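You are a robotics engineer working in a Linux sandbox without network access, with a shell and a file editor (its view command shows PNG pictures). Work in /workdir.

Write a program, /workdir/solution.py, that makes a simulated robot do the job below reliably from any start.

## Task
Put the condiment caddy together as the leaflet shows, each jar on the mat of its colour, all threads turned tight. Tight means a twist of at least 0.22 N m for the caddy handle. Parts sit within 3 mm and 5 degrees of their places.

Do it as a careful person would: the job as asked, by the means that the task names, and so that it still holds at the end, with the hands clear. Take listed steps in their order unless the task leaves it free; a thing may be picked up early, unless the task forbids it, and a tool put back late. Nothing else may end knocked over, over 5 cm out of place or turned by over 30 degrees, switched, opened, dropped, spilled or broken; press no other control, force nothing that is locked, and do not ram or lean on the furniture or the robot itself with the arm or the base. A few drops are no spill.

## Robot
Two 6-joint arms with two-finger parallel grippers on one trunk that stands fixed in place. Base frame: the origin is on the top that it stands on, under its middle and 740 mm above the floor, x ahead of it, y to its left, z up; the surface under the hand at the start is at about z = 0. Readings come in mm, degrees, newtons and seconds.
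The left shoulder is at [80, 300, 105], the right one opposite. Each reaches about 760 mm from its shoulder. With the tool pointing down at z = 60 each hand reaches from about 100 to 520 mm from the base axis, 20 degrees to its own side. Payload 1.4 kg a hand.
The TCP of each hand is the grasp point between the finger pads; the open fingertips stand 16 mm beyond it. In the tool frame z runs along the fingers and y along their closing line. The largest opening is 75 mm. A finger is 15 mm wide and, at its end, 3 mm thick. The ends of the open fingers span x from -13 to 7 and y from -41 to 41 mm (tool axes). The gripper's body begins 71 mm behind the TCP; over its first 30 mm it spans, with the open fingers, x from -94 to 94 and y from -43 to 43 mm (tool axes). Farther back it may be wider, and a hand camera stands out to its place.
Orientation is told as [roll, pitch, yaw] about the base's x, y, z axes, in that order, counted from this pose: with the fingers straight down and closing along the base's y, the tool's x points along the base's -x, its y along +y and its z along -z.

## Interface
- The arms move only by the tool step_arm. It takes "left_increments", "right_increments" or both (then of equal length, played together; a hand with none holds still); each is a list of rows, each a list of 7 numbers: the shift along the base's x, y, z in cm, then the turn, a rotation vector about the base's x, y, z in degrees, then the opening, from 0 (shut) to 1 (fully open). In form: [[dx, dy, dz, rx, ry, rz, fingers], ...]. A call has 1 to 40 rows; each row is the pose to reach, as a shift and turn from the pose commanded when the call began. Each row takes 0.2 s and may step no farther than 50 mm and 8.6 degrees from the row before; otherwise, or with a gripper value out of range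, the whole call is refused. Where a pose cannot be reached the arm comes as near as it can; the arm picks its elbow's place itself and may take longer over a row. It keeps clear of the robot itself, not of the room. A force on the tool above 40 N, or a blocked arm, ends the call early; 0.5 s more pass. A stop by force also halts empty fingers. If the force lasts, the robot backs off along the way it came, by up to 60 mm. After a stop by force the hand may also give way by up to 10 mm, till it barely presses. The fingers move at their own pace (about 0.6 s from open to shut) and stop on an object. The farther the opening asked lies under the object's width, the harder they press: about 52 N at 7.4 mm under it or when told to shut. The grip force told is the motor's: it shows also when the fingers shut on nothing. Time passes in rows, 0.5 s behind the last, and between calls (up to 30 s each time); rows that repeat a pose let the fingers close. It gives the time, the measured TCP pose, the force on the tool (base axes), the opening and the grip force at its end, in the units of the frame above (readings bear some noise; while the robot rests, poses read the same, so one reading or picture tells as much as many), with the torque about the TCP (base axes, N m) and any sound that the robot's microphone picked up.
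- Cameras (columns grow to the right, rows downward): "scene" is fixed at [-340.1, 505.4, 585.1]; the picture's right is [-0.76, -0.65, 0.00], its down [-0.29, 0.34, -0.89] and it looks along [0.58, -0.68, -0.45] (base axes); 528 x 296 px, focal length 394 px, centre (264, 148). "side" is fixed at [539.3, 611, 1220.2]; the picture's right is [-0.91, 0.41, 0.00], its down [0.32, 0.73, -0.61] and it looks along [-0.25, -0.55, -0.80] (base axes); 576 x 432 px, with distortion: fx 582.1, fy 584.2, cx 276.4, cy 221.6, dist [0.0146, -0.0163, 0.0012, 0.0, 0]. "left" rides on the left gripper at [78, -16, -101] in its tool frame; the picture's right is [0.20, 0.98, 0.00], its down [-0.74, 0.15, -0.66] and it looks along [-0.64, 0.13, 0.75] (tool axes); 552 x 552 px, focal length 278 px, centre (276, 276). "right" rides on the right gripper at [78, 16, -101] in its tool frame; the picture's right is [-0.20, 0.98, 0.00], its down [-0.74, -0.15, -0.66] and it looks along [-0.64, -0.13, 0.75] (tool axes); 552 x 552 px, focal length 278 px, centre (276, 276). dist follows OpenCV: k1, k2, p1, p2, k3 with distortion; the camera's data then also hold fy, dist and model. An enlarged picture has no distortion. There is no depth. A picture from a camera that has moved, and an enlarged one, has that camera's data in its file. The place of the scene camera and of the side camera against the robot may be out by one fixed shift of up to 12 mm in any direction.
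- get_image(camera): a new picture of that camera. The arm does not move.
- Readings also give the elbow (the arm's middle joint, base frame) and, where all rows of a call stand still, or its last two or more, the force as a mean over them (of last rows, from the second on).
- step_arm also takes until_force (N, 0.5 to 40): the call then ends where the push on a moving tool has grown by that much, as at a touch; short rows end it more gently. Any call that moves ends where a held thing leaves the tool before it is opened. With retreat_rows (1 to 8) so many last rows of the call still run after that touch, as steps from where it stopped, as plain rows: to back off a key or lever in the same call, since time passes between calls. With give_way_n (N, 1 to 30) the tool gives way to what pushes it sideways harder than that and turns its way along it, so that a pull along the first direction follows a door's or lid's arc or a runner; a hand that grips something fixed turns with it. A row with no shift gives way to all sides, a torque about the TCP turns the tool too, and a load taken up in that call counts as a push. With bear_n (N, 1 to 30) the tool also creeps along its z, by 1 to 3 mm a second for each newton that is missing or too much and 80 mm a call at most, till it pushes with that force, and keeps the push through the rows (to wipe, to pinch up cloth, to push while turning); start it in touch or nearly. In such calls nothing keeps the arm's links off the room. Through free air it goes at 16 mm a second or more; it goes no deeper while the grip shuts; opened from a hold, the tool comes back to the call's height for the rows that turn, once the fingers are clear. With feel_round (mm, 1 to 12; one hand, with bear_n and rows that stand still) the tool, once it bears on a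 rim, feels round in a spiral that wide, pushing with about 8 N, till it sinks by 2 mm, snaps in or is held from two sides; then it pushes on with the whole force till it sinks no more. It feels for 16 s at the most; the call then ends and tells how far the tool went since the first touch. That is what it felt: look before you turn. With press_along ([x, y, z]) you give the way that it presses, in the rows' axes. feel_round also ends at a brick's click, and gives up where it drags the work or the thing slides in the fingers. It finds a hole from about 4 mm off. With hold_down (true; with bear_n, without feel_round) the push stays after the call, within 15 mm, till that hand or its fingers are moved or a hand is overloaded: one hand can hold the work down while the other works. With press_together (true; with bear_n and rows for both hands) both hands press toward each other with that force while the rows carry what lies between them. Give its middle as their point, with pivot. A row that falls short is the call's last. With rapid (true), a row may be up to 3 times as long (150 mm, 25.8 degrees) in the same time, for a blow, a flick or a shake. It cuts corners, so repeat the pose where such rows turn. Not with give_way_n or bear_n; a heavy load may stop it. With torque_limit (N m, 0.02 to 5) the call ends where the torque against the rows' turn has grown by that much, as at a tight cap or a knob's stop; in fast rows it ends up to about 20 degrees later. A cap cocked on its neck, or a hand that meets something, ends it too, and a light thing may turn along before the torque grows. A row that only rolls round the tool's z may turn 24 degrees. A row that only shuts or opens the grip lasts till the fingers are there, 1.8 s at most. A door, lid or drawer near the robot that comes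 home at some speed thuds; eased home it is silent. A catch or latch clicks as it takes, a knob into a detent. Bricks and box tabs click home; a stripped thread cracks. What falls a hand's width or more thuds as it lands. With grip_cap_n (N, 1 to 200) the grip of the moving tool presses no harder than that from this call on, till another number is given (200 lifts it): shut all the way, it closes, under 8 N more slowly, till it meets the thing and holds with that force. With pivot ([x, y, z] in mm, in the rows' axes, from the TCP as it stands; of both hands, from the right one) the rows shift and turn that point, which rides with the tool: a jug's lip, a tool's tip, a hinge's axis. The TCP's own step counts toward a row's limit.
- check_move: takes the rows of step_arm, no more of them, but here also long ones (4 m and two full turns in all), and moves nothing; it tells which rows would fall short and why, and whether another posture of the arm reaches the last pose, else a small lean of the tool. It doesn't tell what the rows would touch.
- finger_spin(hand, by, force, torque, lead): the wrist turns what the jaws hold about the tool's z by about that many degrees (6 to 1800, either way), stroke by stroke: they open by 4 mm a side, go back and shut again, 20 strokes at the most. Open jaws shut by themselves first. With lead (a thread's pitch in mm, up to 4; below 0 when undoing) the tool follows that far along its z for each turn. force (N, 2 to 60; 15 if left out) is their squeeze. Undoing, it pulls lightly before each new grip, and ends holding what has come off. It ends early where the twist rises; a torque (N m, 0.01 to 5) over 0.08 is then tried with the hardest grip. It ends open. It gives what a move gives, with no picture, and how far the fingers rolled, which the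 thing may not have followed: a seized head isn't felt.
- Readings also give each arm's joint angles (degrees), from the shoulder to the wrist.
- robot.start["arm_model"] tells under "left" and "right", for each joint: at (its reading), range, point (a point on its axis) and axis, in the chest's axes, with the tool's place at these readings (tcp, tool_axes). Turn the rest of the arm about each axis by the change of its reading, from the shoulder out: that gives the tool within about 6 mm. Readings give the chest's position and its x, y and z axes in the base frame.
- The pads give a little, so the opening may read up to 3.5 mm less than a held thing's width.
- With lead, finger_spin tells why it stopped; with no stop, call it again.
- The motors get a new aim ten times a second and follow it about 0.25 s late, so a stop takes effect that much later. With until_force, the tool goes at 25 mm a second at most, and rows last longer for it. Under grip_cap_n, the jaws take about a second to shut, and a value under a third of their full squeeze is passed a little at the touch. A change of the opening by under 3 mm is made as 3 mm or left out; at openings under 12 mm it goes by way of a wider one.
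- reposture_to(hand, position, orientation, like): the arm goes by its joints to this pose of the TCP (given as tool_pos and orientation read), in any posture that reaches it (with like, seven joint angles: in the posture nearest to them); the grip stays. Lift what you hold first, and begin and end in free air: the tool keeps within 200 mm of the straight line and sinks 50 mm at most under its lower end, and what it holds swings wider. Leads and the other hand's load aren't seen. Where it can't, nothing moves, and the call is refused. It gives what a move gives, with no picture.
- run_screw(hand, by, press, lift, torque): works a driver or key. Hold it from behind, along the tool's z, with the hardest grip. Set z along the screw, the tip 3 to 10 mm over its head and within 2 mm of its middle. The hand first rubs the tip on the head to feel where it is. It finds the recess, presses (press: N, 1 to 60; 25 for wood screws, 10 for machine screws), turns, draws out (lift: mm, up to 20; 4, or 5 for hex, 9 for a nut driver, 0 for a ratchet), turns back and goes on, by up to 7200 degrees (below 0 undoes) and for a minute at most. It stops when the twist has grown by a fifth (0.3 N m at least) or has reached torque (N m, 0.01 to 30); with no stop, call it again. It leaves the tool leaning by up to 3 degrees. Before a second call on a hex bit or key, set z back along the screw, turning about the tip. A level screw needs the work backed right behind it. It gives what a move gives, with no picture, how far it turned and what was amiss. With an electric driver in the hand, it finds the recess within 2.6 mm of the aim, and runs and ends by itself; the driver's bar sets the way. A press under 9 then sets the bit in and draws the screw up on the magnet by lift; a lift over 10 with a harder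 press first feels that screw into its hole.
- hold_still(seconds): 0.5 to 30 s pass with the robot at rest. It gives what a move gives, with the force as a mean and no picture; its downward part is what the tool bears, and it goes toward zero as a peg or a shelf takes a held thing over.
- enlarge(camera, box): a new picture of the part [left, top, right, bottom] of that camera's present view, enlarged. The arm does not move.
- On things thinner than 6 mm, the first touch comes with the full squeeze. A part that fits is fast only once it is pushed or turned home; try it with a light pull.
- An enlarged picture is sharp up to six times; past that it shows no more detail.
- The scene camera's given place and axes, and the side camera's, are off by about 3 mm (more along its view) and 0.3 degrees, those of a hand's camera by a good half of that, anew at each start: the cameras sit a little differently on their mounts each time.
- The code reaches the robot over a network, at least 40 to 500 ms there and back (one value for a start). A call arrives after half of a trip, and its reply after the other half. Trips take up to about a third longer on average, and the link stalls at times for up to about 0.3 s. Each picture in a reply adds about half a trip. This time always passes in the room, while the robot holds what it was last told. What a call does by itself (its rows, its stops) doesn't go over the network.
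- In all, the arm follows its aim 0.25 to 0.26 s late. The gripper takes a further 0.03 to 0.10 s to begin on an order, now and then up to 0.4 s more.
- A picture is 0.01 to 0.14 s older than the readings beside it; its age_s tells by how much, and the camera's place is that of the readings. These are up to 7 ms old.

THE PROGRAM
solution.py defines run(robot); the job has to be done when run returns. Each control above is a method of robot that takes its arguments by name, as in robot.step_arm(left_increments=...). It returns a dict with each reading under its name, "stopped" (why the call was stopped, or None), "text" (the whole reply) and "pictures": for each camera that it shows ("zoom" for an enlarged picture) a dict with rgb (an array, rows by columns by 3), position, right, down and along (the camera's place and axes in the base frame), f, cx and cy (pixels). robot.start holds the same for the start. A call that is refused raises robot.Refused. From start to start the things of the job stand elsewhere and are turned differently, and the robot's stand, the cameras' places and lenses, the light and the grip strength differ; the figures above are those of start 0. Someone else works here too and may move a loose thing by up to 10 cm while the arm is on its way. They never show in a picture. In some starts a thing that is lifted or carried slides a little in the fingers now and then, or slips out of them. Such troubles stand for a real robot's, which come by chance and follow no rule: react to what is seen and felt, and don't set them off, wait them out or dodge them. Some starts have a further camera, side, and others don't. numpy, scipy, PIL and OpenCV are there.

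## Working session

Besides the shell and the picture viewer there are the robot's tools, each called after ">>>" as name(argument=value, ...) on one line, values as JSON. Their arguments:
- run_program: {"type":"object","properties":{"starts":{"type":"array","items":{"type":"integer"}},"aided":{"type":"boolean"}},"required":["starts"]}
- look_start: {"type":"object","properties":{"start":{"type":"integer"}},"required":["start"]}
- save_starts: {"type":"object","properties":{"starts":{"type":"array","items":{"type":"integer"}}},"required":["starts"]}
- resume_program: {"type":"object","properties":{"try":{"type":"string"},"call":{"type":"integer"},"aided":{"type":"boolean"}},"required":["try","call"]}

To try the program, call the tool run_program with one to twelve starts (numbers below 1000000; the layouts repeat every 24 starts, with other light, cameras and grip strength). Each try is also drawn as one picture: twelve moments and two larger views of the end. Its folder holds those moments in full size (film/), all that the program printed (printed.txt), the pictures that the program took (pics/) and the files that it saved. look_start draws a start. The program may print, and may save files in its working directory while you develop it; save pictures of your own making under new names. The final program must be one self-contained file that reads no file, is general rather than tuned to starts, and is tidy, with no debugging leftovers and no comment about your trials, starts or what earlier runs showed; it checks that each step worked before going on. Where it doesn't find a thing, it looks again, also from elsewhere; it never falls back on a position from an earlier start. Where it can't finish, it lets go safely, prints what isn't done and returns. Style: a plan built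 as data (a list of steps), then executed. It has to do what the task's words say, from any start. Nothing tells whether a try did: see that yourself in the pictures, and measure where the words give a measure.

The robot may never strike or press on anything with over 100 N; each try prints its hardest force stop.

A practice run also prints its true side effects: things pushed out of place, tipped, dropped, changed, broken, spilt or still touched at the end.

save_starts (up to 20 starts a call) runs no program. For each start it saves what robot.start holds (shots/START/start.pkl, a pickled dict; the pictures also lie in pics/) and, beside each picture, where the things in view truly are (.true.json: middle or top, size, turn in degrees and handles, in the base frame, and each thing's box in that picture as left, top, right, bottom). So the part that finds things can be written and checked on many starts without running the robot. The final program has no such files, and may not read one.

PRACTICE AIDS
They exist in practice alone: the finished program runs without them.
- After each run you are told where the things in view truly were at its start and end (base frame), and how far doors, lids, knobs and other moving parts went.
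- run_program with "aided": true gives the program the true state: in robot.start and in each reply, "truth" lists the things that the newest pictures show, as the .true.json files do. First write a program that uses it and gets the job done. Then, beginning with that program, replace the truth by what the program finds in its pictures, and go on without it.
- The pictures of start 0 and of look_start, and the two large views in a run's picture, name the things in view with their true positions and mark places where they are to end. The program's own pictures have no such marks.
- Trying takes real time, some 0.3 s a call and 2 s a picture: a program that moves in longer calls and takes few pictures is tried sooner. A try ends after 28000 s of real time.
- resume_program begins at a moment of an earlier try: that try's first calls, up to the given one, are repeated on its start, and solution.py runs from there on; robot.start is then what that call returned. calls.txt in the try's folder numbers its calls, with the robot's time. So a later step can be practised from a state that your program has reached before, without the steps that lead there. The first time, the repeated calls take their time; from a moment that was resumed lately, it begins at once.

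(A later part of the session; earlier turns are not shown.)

```bash
cd /workdir && cat build.sh && wc -l src/*.py dev/*.py lib/*.py && cat src/a_geometry.py src/b_things.py
```

```text
#!/bin/bash
cd /workdir; cat src/*.py > solution.py; if [ -n "$1" ]; then cat dev/rec.py "$@" >> solution.py; fi; python3 -m py_compile solution.py
  181 src/a_geometry.py
  146 src/b_things.py
  273 src/c_vision.py
  132 src/d_arm.py
   92 src/e_survey.py
  250 src/f_planning.py
  178 src/g_bench.py
  192 src/h_job.py
   95 dev/rec.py
   15 dev/survey.py
    8 dev/t1.py
   33 lib/dims.py
   68 lib/dv.py
   18 lib/fric.py
   44 lib/kin.py
   25 lib/meas.py
   23 lib/mv.py
   26 lib/offplan.py
   11 lib/replay.py
   71 lib/vis0.py
 1881 total
"""Assemble the condiment caddy as its leaflet shows.

The hand cameras survey the table, both arms are calibrated on the caddy's base, and then PLAN is
carried out step by step.  Every part is located by fitting its edges in a picture: before it is
taken, while it is held and after it has been put down.  Units are mm, degrees and newtons.
"""
import functools
import itertools
import math
from dataclasses import dataclass, replace

import cv2
import numpy as np
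from scipy import fft
from scipy.optimize import least_squares
from scipy.spatial import ConvexHull

# ---------------------------------------------------------------- poses (4 x 4 matrices)

X, Y, Z = np.eye(3)
FINGERS_DOWN = np.diag([-1.0, 1.0, -1.0, 1.0])


class Trouble(Exception):
    """An action did not work out."""


def shift(x, y=None, z=None):
    x, y, z = x if y is None else (x, y, z)
    return np.array([[1.0, 0, 0, x], [0, 1.0, 0, y], [0, 0, 1.0, z], [0, 0, 0, 1.0]])


def turn(axis, degrees=1.0):
    """A turn about an axis, by so many degrees times the axis' length."""
    x, y, z = axis.tolist()
    length = math.hypot(x, y, z) or 1e-12
    x, y, z, angle = x / length, y / length, z / length, math.radians(degrees * length)
    c, s, v = math.cos(angle), math.sin(angle), 1 - math.cos(angle)
    return np.array([[c + x * x * v, x * y * v - z * s, x * z * v + y * s, 0.0],
                     [x * y * v + z * s, c + y * y * v, y * z * v - x * s, 0.0],
                     [x * z * v - y * s, y * z * v + x * s, c + z * z * v, 0.0], [0.0, 0.0, 0.0, 1.0]])


def nudge(six):
    """The pose that a shift and a rotation vector describe."""
    T = turn(six[3:])
    T[:3, 3] = six[:3]
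    return T


def rotation_vector(R):
    axis = np.array([R[2, 1] - R[1, 2], R[0, 2] - R[2, 0], R[1, 0] - R[0, 1]]) / 2
    sine = np.linalg.norm(axis)
    return axis * math.degrees(math.atan2(sine, (R.trace() - 1) / 2)) / max(sine, 1e-12)


def as_six(T):
    return np.concatenate([T[:3, 3], rotation_vector(T[:3, :3])])


def inverse(T):
    return np.linalg.inv(T)


def carried(T, points):
    return np.asarray(points, float) @ T[:3, :3].T + T[:3, 3]


def step_between(A, B):
    """Shift and rotation vector, in the base's axes, that lead from pose A to pose B."""
    return np.concatenate([B[:3, 3] - A[:3, 3], rotation_vector(B[:3, :3] @ A[:3, :3].T)])


def stepped(T, six):
    """The pose that a shift and a turn about its own origin, both in the base's axes, make of T."""
    result = turn(six[3:]) @ T
    result[:3, 3] = T[:3, 3] + six[:3]
    return result


def line(A, B, count):
    """Poses on the straight way from A (left out) to B."""
    six = step_between(A, B)
    return [stepped(A, six * k / count) for k in range(1, count + 1)]


def raised(T, height):
    return shift(0, 0, height) @ T


def standing(x, y, z=0.0, yaw=0.0):
    return shift(x, y, z) @ turn(Z, yaw)


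def tool_pose(point, yaw, tilt):
    """Tool at a point, its camera looking toward yaw, its fingers tilted forward from straight down."""
    return shift(point) @ turn(Z, yaw) @ turn(Y, -tilt) @ FINGERS_DOWN


def heading(vector):
    return math.degrees(math.atan2(vector[1], vector[0]))


def lean(T):
    return math.degrees(math.acos(np.clip(T[2, 2], -1, 1)))


def wrapped(angle, period=360):
    return (angle + period / 2) % period - period / 2


def apart(A, B):
    """Level distance between two poses."""
    return math.hypot(*(A[:2, 3] - B[:2, 3]))


def unit(vectors):
    return vectors / np.maximum(np.linalg.norm(vectors, axis=-1, keepdims=True), 1e-9)


# ---------------------------------------------------------------- the arms' build

SIDES = {"left": 1, "right": -1}
SHOULDER_OUT, UPPER_ARM, FOREARM, ELBOW_ZERO, WRIST = 20.0, 264.0, 252.2, 13.76, 73.94
WRIST_TO_TCP = np.array([44.0, 0.0, 166.4])
JOINT_LOW = np.array([-140.0, -60.0, 25.0, -88.0, -88.0, -118.0])
JOINT_HIGH = np.array([140.0, 110.0, 170.0, 88.0, 88.0, 118.0])
FULL_OPENING = 75.0
HOME = np.array([0.0, 25.0, 76.0, 80.0, 0.0, 0.0])


def arm_root(side):
    return np.array([60.0, 300.0 * side, 105.2])


def slack(q):
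    """How far the joints are from the ends of their ranges."""
    return np.minimum(q - JOINT_LOW, JOINT_HIGH - q).min()


def forward(side, q):
    """Tool pose for the joints: swing, shoulder, elbow, wrist pitch, wrist yaw, roll."""
    upper, fore, wrist = np.radians([q[1], q[1] + q[2] - ELBOW_ZERO, q[1] + q[2] + q[3]])
    out = SHOULDER_OUT + UPPER_ARM * math.sin(upper) + FOREARM * math.sin(fore) + WRIST * math.sin(wrist)
    up = UPPER_ARM * math.cos(upper) + FOREARM * math.cos(fore) + WRIST * math.cos(wrist)
    return (shift(arm_root(side)) @ turn(Z, q[0]) @ shift(out, 0, up) @ turn(Y, math.degrees(wrist))
            @ turn(X, q[4]) @ turn(Z, q[5]) @ shift(WRIST_TO_TCP))


def backward(side, T):
    """Joints for a tool pose, or None where the arm is too short."""
    centre = T[:3, 3] - T[:3, :3] @ WRIST_TO_TCP - arm_root(side)
    swing = heading(centre)
    R = turn(Z, -swing)[:3, :3] @ T[:3, :3]
    pitch = math.atan2(R[0, 2], R[2, 2])
    out = math.hypot(centre[0], centre[1]) - SHOULDER_OUT - WRIST * math.sin(pitch)
    up = centre[2] - WRIST * math.cos(pitch)
    cosine = (out ** 2 + up ** 2 - UPPER_ARM ** 2 - FOREARM ** 2) / (2 * UPPER_ARM * FOREARM)
    if abs(cosine) > 1:
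        return None
    bend = math.acos(cosine)
    shoulder = math.atan2(out, up) - math.atan2(FOREARM * math.sin(bend), UPPER_ARM + FOREARM * cosine)
    q = np.degrees([0, shoulder, bend, pitch - shoulder - bend, -math.asin(R[1, 2]), math.atan2(R[1, 0], R[1, 1])])
    return wrapped(q + [swing, 0, ELBOW_ZERO, -ELBOW_ZERO, 0, 0])


# An arm's errors: joint zeros (6), sag per N m (3), shift of its foot (3), seat of its camera (6).
ERROR_MEAN = np.r_[np.zeros(6), 0.04, 0.08, 0.25, np.zeros(9)]
ERROR_SPREAD = np.r_[0.6, 0.6, 0.8, 3, 3, 3, 0.015, 0.08, 0.15, 20, 20, 20, 1.2, 1.2, 1.2, 0.15, 0.15, 0.15]


def joint_errors(errors, q):
    """How far the joints truly are from their readings: by their zeros, and by the torque of the arm's weight."""
    wrist = 1.3 * math.sin(math.radians(q[1] + q[2] + q[3]))
    elbow = wrist + 4.8 * math.sin(math.radians(q[1] + q[2] - ELBOW_ZERO))
    shoulder = elbow + 8.1 * math.sin(math.radians(q[1]))
    return errors[:6] + [0, errors[6] * shoulder, errors[7] * elbow, errors[8] * wrist, 0, 0]


def true_tool(side, errors, q):
    return shift(errors[9:12]) @ forward(side, q + joint_errors(errors, q))


# ---------------------------------------------------------------- what the things look like

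TABLE, STONE, WOOD, BRASS = (152, 126, 82), (107, 109, 102), (138, 102, 72), (155, 122, 56)
GOLD, DARK, WHITE, STEEL, GLASS = (190, 166, 98), (42, 33, 24), (220, 218, 207), (150, 147, 138), (120, 112, 100)
WALNUT = (98, 64, 42)
MATS = {"green": ((-44, 44), (104, 174, 72)), "brown": ((44, 44), (155, 103, 62)),
        "red": ((-44, -44), (196, 68, 54)), "white": ((44, -44), WHITE)}
CONTENTS = {"green": (144, 164, 84), "brown": (128, 84, 58), "red": (165, 64, 51), "white": (220, 217, 200)}
SIDE_SOCKETS = [(82, 0), (0, 82), (0, -82), (-82, 0)]
CORNER_SOCKETS = [(82, 82), (82, -82), (-82, 82), (-82, -82)]
RACK_HOLES = [shift(-90 + 42 * k, 24, 8) for k in range(4)]
BASE_TOP, ROD_TOP, PLATE_SEAT, PLATE_TOP, RACK_TOP = 22.0, 83.0, 48.0, 7.0, 28.0


class Solid:
    """A convex piece of a thing.  Without a colour it is an obstacle that pictures do not show."""

    def __init__(self, corners, colour=None, bores=()):
        self.corners, self.colour, self.bores = np.array(corners, float), colour, bores
        self.planes = np.unique(ConvexHull(self.corners).equations.round(5), axis=0)
        self.middle = (self.corners.min(0) + self.corners.max(0)) / 2
        self.half = self.corners.max(0) - self.middle
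        self.flat = self.half[2] < 0.5
        self.radius = np.linalg.norm(self.corners - self.middle, axis=1).max()

    def distance(self, points):
        return (points @ self.planes[:, :3].T + self.planes[:, 3]).max(-1)

    def hit(self, eye, rays):
        """How far each ray from the eye goes before it meets the piece."""
        depth = np.full(len(rays), np.inf)
        offset = self.middle - eye
        near = np.flatnonzero(offset @ offset - (rays @ offset) ** 2 < self.radius ** 2)
        rays = rays[near]
        speed = rays @ self.planes[:, :3].T + 1e-12
        reach = -(self.planes[:, :3] @ eye + self.planes[:, 3]) / speed
        enter = np.where(speed < 0, reach, 0).max(1)
        leave = np.where(speed > 0, reach, 1e5).min(1)
        met = enter < leave
        for x, y, radius in self.bores:
            ends = eye[:2] + rays[:, :2] * np.array([enter, leave])[..., None]
            met &= np.linalg.norm(ends - (x, y), axis=-1).max(0) > radius
        depth[near[met]] = enter[met]
        return depth


def circle(radius, z, at=(0, 0), count=32):
    angles = np.arange(count) * 2 * math.pi / count
    return np.c_[at[0] + radius * np.cos(angles), at[1] + radius * np.sin(angles), np.full(count, z)]


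def lathe(colour, *profile, at=(0, 0)):
    """A round piece, given by (radius, height) pairs."""
    return Solid(np.concatenate([circle(radius, z, at) for radius, z in profile]), colour)


def spot(colour, radius, z, at):
    return lathe(colour, (radius, z - 0.1), (radius, z), at=at)


def block(colour, xs, ys, zs, bores=()):
    return Solid(list(itertools.product(xs, ys, zs)), colour, bores)


def capsule(start, end, radius):
    ball = radius * 1.1 * unit(np.array([p for p in itertools.product((-1, 0, 1), repeat=3) if any(p)]))
    return Solid(np.r_[ball + start, ball + end])


ROUND = 15


def turned(span, step, rest=np.eye(4)):
    return [turn(Z, yaw) @ rest for yaw in range(0, span, step)]


@dataclass(eq=False)
class Kind:
    """A sort of thing."""
    name: str
    solids: list
    rests: dict         # the poses in which it can rest on the table, by the height at which they show best
    grip: float = 0.0   # how far down on it the fingertips reach
    width: float = 0.0  # how wide it is there
    spin: int = ROUND   # a turn by this angle about its axis changes nothing


UPRIGHT = [np.eye(4)]
BASE = Kind("base", [
    block(STONE, (-100, 100), (-100, 100), (0, BASE_TOP)),
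    *[spot(colour, 29.1, BASE_TOP + 0.3, at) for at, colour in MATS.values()],
    *[spot(GOLD, 9.6, BASE_TOP + 0.2, at) for at in SIDE_SOCKETS + CORNER_SOCKETS],
    *[spot(DARK, 6.45, BASE_TOP + 0.3, at) for at in SIDE_SOCKETS + CORNER_SOCKETS],
    lathe(BRASS, (4, BASE_TOP), (4, ROD_TOP))], {BASE_TOP: turned(360, 10)}, spin=360)
PLATE = Kind("ring plate", [
    block(WOOD, (-94.3, 94.3), (-94.3, 94.3), (0, PLATE_TOP),
          [(*at, 27.45) for at, _ in MATS.values()] + [(*at, 6.5) for at in SIDE_SOCKETS + CORNER_SOCKETS]),
    lathe(GOLD, (11.5, PLATE_TOP), (11.5, 23)), spot(DARK, 5, 23.1, (0, 0))], {PLATE_TOP: turned(90, 6)}, 10, 23, 90)
RACK = Kind("rack", [
    block(WOOD, (-112, 112), (-42, 42), (0, RACK_TOP)), spot(DARK, 13, RACK_TOP + 0.1, (88, 0)),
    *[spot(DARK, 7, RACK_TOP + 0.1, (hole[0, 3], -24)) for hole in RACK_HOLES]], {RACK_TOP: turned(360, 6)}, spin=360)
LEAFLET = Kind("leaflet", [Solid([(x, y, z) for y in (-210, 210) for x, z in ((-100, 0), (0, 280), (100, 0))], WHITE)],
               {0: turned(180, 6)}, spin=180)
PILLAR = Kind("pillar", [
    lathe(BRASS, (3.5, 0), (5, 2.5), (5, 9)), lathe(BRASS, (9, 9), (9, 35)), lathe(BRASS, (5, 35), (5, 41.5), (3.5, 44))],
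    {20: UPRIGHT, 10: turned(180, 15, shift(-22, 0, 9) @ turn(Y, 90))}, 15, 18)
LID = Kind("lid", [
    lathe(WHITE, (18, 0), (21.5, 3), (21.5, 6.5)), lathe(WHITE, (26.5, 6.5), (26.5, 8.7), (8, 14)),
    lathe(WOOD, (6, 14), (8, 17), (8, 28), (6, 30))], {12: UPRIGHT}, 16, 16)
JARS = {name: Kind(name + " jar", [lathe(GLASS, (26.2, 0.7), (26.2, 22)), lathe(colour, (23.3, 22), (23.3, 54)),
                                   lathe(None, (26, 0), (26, 70))], {50: UPRIGHT}, 43, 52)
        for name, colour in CONTENTS.items()}
HANDLE = Kind("handle", [
    lathe(BRASS, (11.5, 0), (11.5, 18), (6, 26)), lathe(BRASS, (6, 26), (6, 88)),
    lathe(WOOD, (14, 88), (17, 91), (17, 111), (14, 114))],
    {14: turned(360, 10, shift(-57, 0, 11.5) @ turn(Y, 86.6)), 110: UPRIGHT}, 88, 34)
SPOON = Kind("spoon", [
    lathe(WALNUT, (3.5, 0), (5, 2), (5, 85)),
    Solid([(x * width, y, z) for width, z in ((3, 85), (8, 94), (11, 104), (9, 115), (3, 121))
           for x in (-1, 1) for y in (-3, 3)], STEEL)], {5: turned(360, 10, shift(-60, 0, 5) @ turn(Y, 90))}, 93, 22, 360)
TRUNK = Kind("trunk", [
    lathe(None, (52, 0), (50, 110)), capsule((0, 0, 100), (-100, 0, 700), 30),
    *[block(None, (24, 100), (y - 102, y + 102), (0, 12)) for y in (-300, 300)],
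    *[lathe(None, (48, 0), (48, 140), at=(60, y)) for y in (-300, 300)]], {})


@dataclass(eq=False)
class Thing:
    kind: Kind
    pose: np.ndarray

    def pieces(self):
        return [(self.pose, solid) for solid in self.kind.solids]


@functools.lru_cache(None)
def hand_solids(width, side):
    """Fingers, palm, wrist and camera, in the tool's frame."""
    section = [(16, -5, 7, 3), (-9, -25, 7, 10), (-35, -45, 8, 17), (-54, -95, 7, 23)]
    fingers = [Solid([(x, sign * (width / 2 + y), z) for z, back, front, thick in pair
                      for x in (back, front) for y in (0, thick)])
               for sign in (-1, 1) for pair in zip(section, section[1:])]
    return (*fingers, block(None, (-92, 0), (-44, 44), (-86, -58)), lathe(None, (30, -170), (30, -86), at=(-44, 0)),
            block(None, (64, 100), (-16 * side - 16, -16 * side + 16), (-130, -98)))
```

```bash
cd /workdir && cat src/c_vision.py src/d_arm.py
```

```text
# ---------------------------------------------------------------- pictures

def tone(rgb):
    """Brightness (played down) and two colour ratios, which shadows leave alone."""
    red, green, blue = np.moveaxis(np.log(np.asarray(rgb, np.float32) + 5), -1, 0)
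    return np.stack([0.25 * green, 1.5 * (red - green), green - blue], -1)


def evened(tones):
    """Take the light's strength and cast out of a picture, going by the bare table in it."""
    small = cv2.resize(tones, None, fx=0.125, fy=0.125, interpolation=cv2.INTER_AREA) - tone(TABLE)
    weights = np.exp(-np.square(small[..., 1:] / 0.1).sum(-1, keepdims=True))
    sums = np.dstack([small * weights, weights])
    sums = cv2.GaussianBlur(sums, (0, 0), 3) + 0.03 * sums.mean((0, 1))
    return tones - cv2.resize(sums[..., :3] / (sums[..., 3:] + 1e-4), tones.shape[1::-1])


def sample(image, pixels):
    """An image's values at a table of (column, row) places."""
    return cv2.remap(image, (pixels - 0.5).astype(np.float32), None, cv2.INTER_LINEAR, borderMode=cv2.BORDER_REPLICATE)


def trace(pieces, eye, rays):
    """For each ray the number of the first piece that it meets (-1: none), and how far off that is."""
    first, depth = np.full(len(rays), -1), np.full(len(rays), np.inf)
    for number, (pose, solid) in enumerate(pieces):
        met = solid.hit((eye - pose[:3, 3]) @ pose[:3, :3], rays @ pose[:3, :3])
        first[met < depth] = number
        depth = np.minimum(depth, met)
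    return first, depth


@dataclass
class Outline:
    """Points on a thing's edges (in its frame), their outward directions in a picture and the change of tone there."""
    points: np.ndarray
    normals: np.ndarray
    contrast: np.ndarray
    share: float


class View:
    """A hand camera's picture, with the posture that it was taken in."""

    def __init__(self, arm, picture):
        self.arm, self.q = arm, arm.q
        axes, _, mirror = np.linalg.svd(np.array([picture["right"], picture["down"], picture["along"]], float).T)
        given = shift(picture["position"])
        given[:3, :3] = axes @ mirror
        self.mount = inverse(arm.reading) @ given
        self.focal, self.centre = picture["f"], np.array([picture["cx"], picture["cy"]])
        self.rgb = cv2.GaussianBlur(picture["rgb"].astype(np.float32), (0, 0), 0.6)
        self.tone = evened(tone(cv2.GaussianBlur(self.rgb, (0, 0), 0.7)))
        self.clear = np.zeros(self.rgb.shape[:2], np.float32)
        self.clear[4:-4, 4:-4] = 1
        self.camera = self.mount
        for solid in hand_solids(round(arm.width), arm.side)[:-1]:
            hull = cv2.convexHull(self.pixels(solid.corners).astype(np.int32))
            cv2.fillConvexPoly(self.clear, hull, 0)
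            cv2.polylines(self.clear, [hull], True, 0, 7)
        self.camera = self.camera_with(arm.errors)

    def camera_with(self, errors):
        return true_tool(self.arm.side, errors, self.q) @ self.mount @ nudge(errors[12:])

    def local(self, points):
        return (points - self.camera[:3, 3]) @ self.camera[:3, :3]

    def pixels(self, points):
        local = self.local(points)
        return self.centre + self.focal * local[..., :2] / np.maximum(local[..., 2:], 20)

    def rays(self, pixels):
        return unit(np.c_[(pixels - self.centre) / self.focal, np.ones(len(pixels))]) @ self.camera[:3, :3].T

    def shows(self, points):
        return (sample(self.clear, self.pixels(points)[None])[0] > 0.9) & (self.local(points)[:, 2] > 20)

    def outline(self, thing, others=(), spacing=3.0):
        """The edges of a thing that this picture should show."""
        pieces = [piece for each in (thing, *others) for piece in each.pieces() if piece[1].colour]
        points, normals, owners = [], [], []
        for number, solid in enumerate(solid for solid in thing.kind.solids if solid.colour):
            flat = self.pixels(carried(thing.pose, solid.corners)).astype(np.float32)
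            loops = [(solid.corners[cv2.convexHull(flat, returnPoints=False)[:, 0]], 1)]
            loops += [(circle(radius, z, at), -1) for *at, radius in solid.bores for z in solid.corners[[0, -1], 2]]
            for loop, outward in loops:
                loop = np.r_[loop, loop[:1]]
                flat = self.pixels(carried(thing.pose, loop))
                runs = np.diff(flat, axis=0)
                way = np.r_[0, np.cumsum(np.linalg.norm(runs, axis=1) + 1e-6)]
                count = int(np.clip(way[-1] / spacing, 8, 100))
                marks = (np.arange(count) + 0.5) * way[-1] / count
                outward *= np.sign(cv2.contourArea(flat.astype(np.float32), True))
                points.append(np.array([np.interp(marks, way, column) for column in loop.T]).T)
                normals.append(unit(runs[np.searchsorted(way, marks) - 1])[:, ::-1] * (outward, -outward))
                owners += [number] * count
        points, normals = np.concatenate(points), np.concatenate(normals)
        places = carried(thing.pose, points)
        pixels, eye = self.pixels(places), self.camera[:3, 3]
        inner, _ = trace(pieces, eye, self.rays(pixels - 0.7 * normals))
        outer, depth = trace(pieces, eye, self.rays(pixels + 1.5 * normals))
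        tones = tone([solid.colour for _, solid in pieces] + [TABLE])
        contrast = tones[inner] - tones[outer]
        kept = ((inner == owners) & (depth > np.linalg.norm(places - eye, axis=1) - 5)
                & (np.linalg.norm(contrast, axis=1) > 0.12))
        shown = kept & self.shows(places)
        return Outline(points[shown], normals[shown], contrast[shown], shown.sum() / max(kept.sum(), 1))

    def response(self, outline, pixels):
        """How well the change of tone at these places (..., point, 2) agrees with an outline's, from 0 to 1."""
        change = sample(self.tone, pixels - 1.5 * outline.normals) - sample(self.tone, pixels + 1.5 * outline.normals)
        along = (change * unit(outline.contrast)).sum(-1)
        return along / (np.abs(along) + 0.35 * np.linalg.norm(outline.contrast, axis=1))

    def edges(self, outline, pose, reach):
        """The edge nearest each point of an outline: where it is, and how clearly it shows."""
        pixels = self.pixels(carried(pose, outline.points))
        offsets = np.arange(-reach, reach + 0.1, 0.5)
        response = self.response(outline, pixels + offsets[:, None, None] * outline.normals)
        best = np.argmax(response * (1 - 0.25 * (offsets[:, None] / reach) ** 2), axis=0)
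        pixels = pixels + offsets[best, None] * outline.normals
        offsets = np.arange(-2, 2.1, 0.5)
        profile = sample(self.rgb, pixels + offsets[:, None, None] * outline.normals)
        slope = np.maximum((np.diff(profile, axis=0) * unit(profile[-1] - profile[0])).sum(-1), 1e-3) ** 2
        pixels = pixels + ((offsets[1:] - 0.25) @ slope / slope.sum(0))[:, None] * outline.normals
        return pixels, np.clip((response.max(0) - 0.2) / 0.3, 0, 1)


# ---------------------------------------------------------------- fitting a thing to pictures

ON_TABLE = np.array([20, 20, 1.0, 0.3, 0.3, 10])
ANYHOW = np.array([40, 40, 40, 6, 6, 10])
EDGE_ERROR, SWELL = 1.5, 0.7


@dataclass
class Fit:
    pose: np.ndarray
    quality: float
    information: np.ndarray


def fit(views, thing, others=(), spread=ON_TABLE, reaches=(5, 3, 2), frame=None):
    """Move a thing's model onto its edges.  It may differ by about `spread` from its pose, in the axes of `frame`.

    All edges together may lie about SWELL pixels outside the outline without that moving the model.
    """
    frame = shift(thing.pose[:3, 3]) if frame is None else frame
    pose = thing.pose
    prior = np.diag(1.0 / np.square(spread))
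    if thing.kind.spin == ROUND:
        axis = pose[:3, 2] @ frame[:3, :3]
        prior[3:, 3:] += 100 * np.outer(axis, axis)
    swell = 0.0
    for reach in reaches:
        found = []
        for view in views:
            outline = view.outline(Thing(thing.kind, pose), others)
            if len(outline.points) >= 8:
                found.append((view, outline, *view.edges(outline, pose, reach)))
        if not found:
            return Fit(thing.pose, 0.0, prior)
        clearness = np.concatenate([each[3] for each in found])
        for scale in np.array([1, 0.7, 0.5, 0.4]) * reach:
            misses, slopes = map(np.concatenate, zip(*(edge_misses(*each[:3], pose, frame) for each in found)))
            weights = clearness / (1 + ((misses - swell) / scale) ** 2) ** 2 / EDGE_ERROR ** 2
            shares = weights / (weights.sum() + SWELL ** -2)
            weighted = (slopes - shares @ slopes) * weights[:, None]
            information = weighted.T @ slopes + prior
            moved = as_six(inverse(frame) @ pose @ inverse(thing.pose) @ frame)
            step = np.linalg.solve(information, misses @ weighted - prior @ moved)
            swell = np.clip(shares @ (misses - slopes @ step), -SWELL, SWELL)
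            pose = frame @ nudge(moved + step) @ inverse(frame) @ thing.pose
    return Fit(pose, float(np.mean(clearness * (np.abs(misses - swell) < 1.3))), information)


def edge_misses(view, outline, edges, pose, frame):
    """How far (px) the edges lie outside the outline, and how the outline follows a shift and turn in a frame."""
    places = carried(pose, outline.points)
    local = view.local(places)
    outward = np.c_[outline.normals, -(outline.normals * local[:, :2]).sum(1) / local[:, 2]]
    outward = view.focal * outward / local[:, 2:] @ view.camera[:3, :3].T @ frame[:3, :3]
    levers = carried(inverse(frame), places)
    return (((edges - view.pixels(places)) * outline.normals).sum(1),
            np.c_[outward, np.radians(np.cross(levers, outward))])


def scan(view, thing, others, frame, spans):
    """The pose at which a thing's outline agrees best with a picture, among shifts and turns in a frame's axes."""
    outline = view.outline(thing, others, 4.0)
    if len(outline.points) == 0:
        return thing.pose
    moves = np.array(list(itertools.product(*spans)), float)
    poses = frame @ np.array([nudge(move) for move in moves]) @ inverse(frame) @ thing.pose
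    places = outline.points @ poses[:, :3, :3].transpose(0, 2, 1) + poses[:, None, :3, 3]
    return poses[np.argmax(view.response(outline, view.pixels(places)).mean(1) - 3e-3 * np.linalg.norm(moves, axis=1))]


def refit(view, thing, others, spread, frame, spans):
    """Fit a thing where it is thought to be, or farther off if it clearly shows better there."""
    near = fit([view], thing, others, spread, (3, 2), frame)
    if near.quality > 0.85:
        return near
    far = fit([view], Thing(thing.kind, scan(view, thing, others, frame, spans)), others, spread, (3, 2), frame)
    return far if far.quality > near.quality + 0.12 else near


# ---------------------------------------------------------------- searching the table

TABLE_AREA = np.array([[-20.0, -860.0], [700.0, 860.0]])


def plan_view(views, level, cell, known):
    """The tones that the pictures show on a level plane over the table; NaN where none of them does."""
    xs, ys = (np.arange(low, high, cell) for low, high in TABLE_AREA.T)
    places = np.stack(np.meshgrid(xs, ys, [level], indexing="ij"), -1)[:, :, 0]
    layers = []
    for view in views:
        pixels = view.pixels(places)
        steep = unit(view.camera[:3, 3] - places)[..., 2] > 0.55
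        shown = (sample(view.clear, pixels) > 0.9) & steep & (view.local(places)[..., 2] > 20)
        layers.append(np.where(shown[..., None], sample(view.tone, pixels), np.nan))
    layers = np.sort(layers, axis=0)
    count = np.isfinite(layers).sum(0, keepdims=True)
    plan = (np.take_along_axis(layers, (count - 1) // 2, 0) + np.take_along_axis(layers, count // 2, 0))[0] / 2
    for pose, solid in (piece for thing in known for piece in thing.pieces()):
        corners = (carried(pose, solid.corners)[:, :2] - TABLE_AREA[0]) / cell
        cv2.fillConvexPoly(plan, cv2.convexHull(corners[:, ::-1].round().astype(np.int32)), tone(TABLE).tolist())
    return plan


@functools.lru_cache(None)
def stencils(kind, level, cell):
    """For each resting pose of a kind: where its colours, and the table around it, lie as seen from above."""
    size = max(np.linalg.norm(carried(kind.rests[level][0], solid.corners)[:, :2], axis=1).max() for solid in kind.solids)
    ticks = np.arange(-(size // cell) - 5, size // cell + 6) * cell
    rays = unit(np.array([(x, y, -2e4) for x in ticks for y in ticks]))
    result = []
    for rest in kind.rests[level]:
        pieces = [(rest, solid) for solid in kind.solids if solid.colour]
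        first = trace(pieces, 2e4 * Z, rays)[0].reshape(len(ticks), -1)
        masks = {TABLE: cv2.dilate(np.float32(first >= 0), np.ones((9, 9))) * (first < 0)}
        for number, (_, solid) in enumerate(pieces):
            masks[solid.colour] = masks.get(solid.colour, 0) + np.float32(first == number)
        masks = {colour: mask / math.sqrt(mask.sum()) for colour, mask in masks.items() if mask.sum() >= 6}
        total = sum(mask.sum() for mask in masks.values())
        result.append({colour: mask / total for colour, mask in masks.items()})
    return result


def sightings(views, kind, level, known, count):
    """The likeliest poses of a kind of thing, as seen from above, each with its likeness."""
    cell = 6.0 if kind in (BASE, LEAFLET) else 3.0
    plan = plan_view(views, level, cell, known)
    margin = len(stencils(kind, level, cell)[0][TABLE]) // 2
    size = [fft.next_fast_len(length + margin, True) for length in plan.shape[:2]]
    spectra = {}
    for colour in set().union(*stencils(kind, level, cell)):
        misfit = np.square(plan - tone(colour)).sum(-1) / max(np.square(tone(colour) - tone(TABLE)).sum(), 0.06)
        likeness = np.nan_to_num(np.clip(1 - misfit, 0, 1) * (0.6 if colour == TABLE else 1), nan=0.2)
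        spectra[colour] = fft.rfft2(likeness, size)
    scores = np.array([fft.irfft2(sum(spectra[colour] * fft.rfft2(mask[::-1, ::-1], size) for colour, mask in masks.items()),
                                  size)[margin:, margin:] for masks in stencils(kind, level, cell)])
    best, found = scores.max(0), []
    for _ in range(count):
        row, column = np.unravel_index(best.argmax(), best.shape)
        x, y = TABLE_AREA[0] + cell * np.array([row, column])
        found.append((best[row, column], shift(x, y, 0) @ kind.rests[level][scores[:, row, column].argmax()]))
        cv2.circle(best, (int(column), int(row)), int(24 / cell), 0, -1)
    return found


# ---------------------------------------------------------------- one arm with its camera

FRICTION_LAG = np.array([0.2, 0.2, 0.26, 0.26, 0.14, 0.14])


class Arm:
    """Poses that go in and out are true ones; joints are as the motors read them."""

    def __init__(self, robot, name):
        self.robot, self.name, self.side = robot, name, SIDES[name]
        self.errors = ERROR_MEAN.copy()
        self.drag = np.zeros(6)
        self.load = None
        self.hold = np.eye(4)
        self.failures = []
        self.read(robot.start)
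        self.opening = self.width

    def read(self, reply):
        roll, pitch, yaw = reply[self.name + "_orientation"]
        self.reading = (shift(reply[self.name + "_tool_pos"]) @ turn(Z, yaw) @ turn(Y, pitch) @ turn(X, roll)
                        @ FINGERS_DOWN)
        q = backward(self.side, self.reading)
        self.q = self.q if q is None else q
        self.width = reply[self.name + "_grip_width"]
        self.force = np.array(reply[self.name + "_contact_force"])
        self.torque = np.array(reply[self.name + "_wrist_torque"])
        if self.load:
            self.load.pose = self.tool @ self.hold

    def tool_at(self, q):
        return true_tool(self.side, self.errors, q)

    @property
    def tool(self):
        return self.tool_at(self.q)

    def solve(self, T, margin=1.0):
        """Joints that bring the tool to a pose, or None if they are not within their ranges."""
        q = backward(self.side, shift(-self.errors[9:12]) @ T)
        if q is None:
            return None
        q = q - joint_errors(self.errors, q)
        return q if slack(q) > margin else None

    def solve_leaning(self, T, most=30):
        """Like solve, but the fingers may lean away from the arm's foot, which lets the hand go higher."""
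        away = heading(T[:3, 3] - T[:3, :3] @ WRIST_TO_TCP - arm_root(self.side))
        leaning = np.r_[0, 0, 0, -turn(Z, away)[:3, 1]]
        for extra in range(0, most + 1, 2):
            q = self.solve(stepped(T, extra * leaning), 2.0)
            if q is not None:
                return q
        return None

    def play(self, joints, openings=None, **options):
        """Run through postures, one a row.  Returns whether a stop that was asked for has ended that early."""
        openings = [self.opening] * len(joints) if openings is None else openings
        origin, drag, aims = self.reading, self.drag, []
        for before, q in zip([self.q, *joints], joints):
            drag = np.clip(drag + 0.7 * (q - before), -FRICTION_LAG, FRICTION_LAG)
            aims.append(q + drag - self.drag)
        self.drag = drag
        for first in range(0, len(joints), 40):
            poses = [forward(self.side, q) for q in aims[first:first + 40]]
            rows = [[*(step_between(origin, T) * [0.1, 0.1, 0.1, 1, 1, 1]).tolist(), float(opening) / FULL_OPENING]
                    for T, opening in zip(poses, openings[first:])]
            try:
                reply = self.robot.step_arm(**{self.name + "_increments": rows}, **options)
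            except self.robot.Refused as refusal:
                raise Trouble(f"the {self.name} arm refused a move: {refusal}")
            self.read(reply)
            self.opening = rows[-1][6] * FULL_OPENING
            if reply["stopped"] and options:
                return True
            if reply["stopped"]:
                raise Trouble(f"the {self.name} arm was stopped: {reply['stopped']}")
            origin = poses[-1]
        return False

    def sweep(self, postures, pace=40.0, **options):
        """Go through postures, easing in and out, at up to pace mm a row."""
        way = np.array([self.q, *postures])
        fine = np.concatenate([way[:1]] + [np.linspace(a, b, 9)[1:] for a, b in zip(way, way[1:])])
        poses = [forward(self.side, q) for q in fine]
        steps = np.array([step_between(A, B) for A, B in zip(poses, poses[1:])])
        rows = np.maximum(np.linalg.norm(steps[:, :3], axis=1) / pace, np.linalg.norm(steps[:, 3:], axis=1) / 7.5)
        rows = np.r_[0, np.cumsum(rows + 1e-6)]
        k = np.arange(1, math.ceil(rows[-1]) + 3)
        marks = np.cumsum(np.minimum(np.minimum(k, k[::-1]), 3))
        marks = marks * rows[-1] / marks[-1]
        return self.play(np.array([np.interp(marks, rows, joint) for joint in fine.T]).T, **options)

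    def straight(self, goal):
        """Postures on the straight way of the tool to a pose."""
        postures = [self.solve(T, 0.3) for T in line(self.tool, goal, 4)]
        if any(q is None for q in postures):
            raise Trouble(f"the {self.name} arm cannot reach a pose on its way")
        return postures

    def slide(self, goal, pace=12.0, **options):
        return self.sweep(self.straight(goal), pace, **options)

    def glide(self, poses):
        """Go through those of some poses that can be reached, leaning where need be."""
        postures = [q for q in map(self.solve_leaning, poses) if q is not None]
        if postures:
            self.sweep(postures, 15)

    def rise(self, height):
        self.glide([raised(self.tool, part) for part in np.linspace(0, height, 5)[1:]])

    def lower(self, goal, press=0.0):
        """Go down to a pose, and aim `press` below it.  Returns how far short of the pose the tool stays."""
        self.slide(raised(goal, -press), 5)
        return self.tool[2, 3] - goal[2, 3]

    def settle(self, goal, within=0.7):
        """Correct what the joints' friction leaves over."""
        for _ in range(4):
            if np.linalg.norm(step_between(self.tool, goal)[:2]) < within:
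                return
            self.play(self.straight(goal)[-1:] * 2)

    def grip(self, opening, **options):
        self.play([self.q] * 2, [opening] * 2, **options)
        self.drag = self.drag / 2

    def look(self):
        return View(self, self.robot.get_image(camera=self.name)["pictures"][self.name])
```

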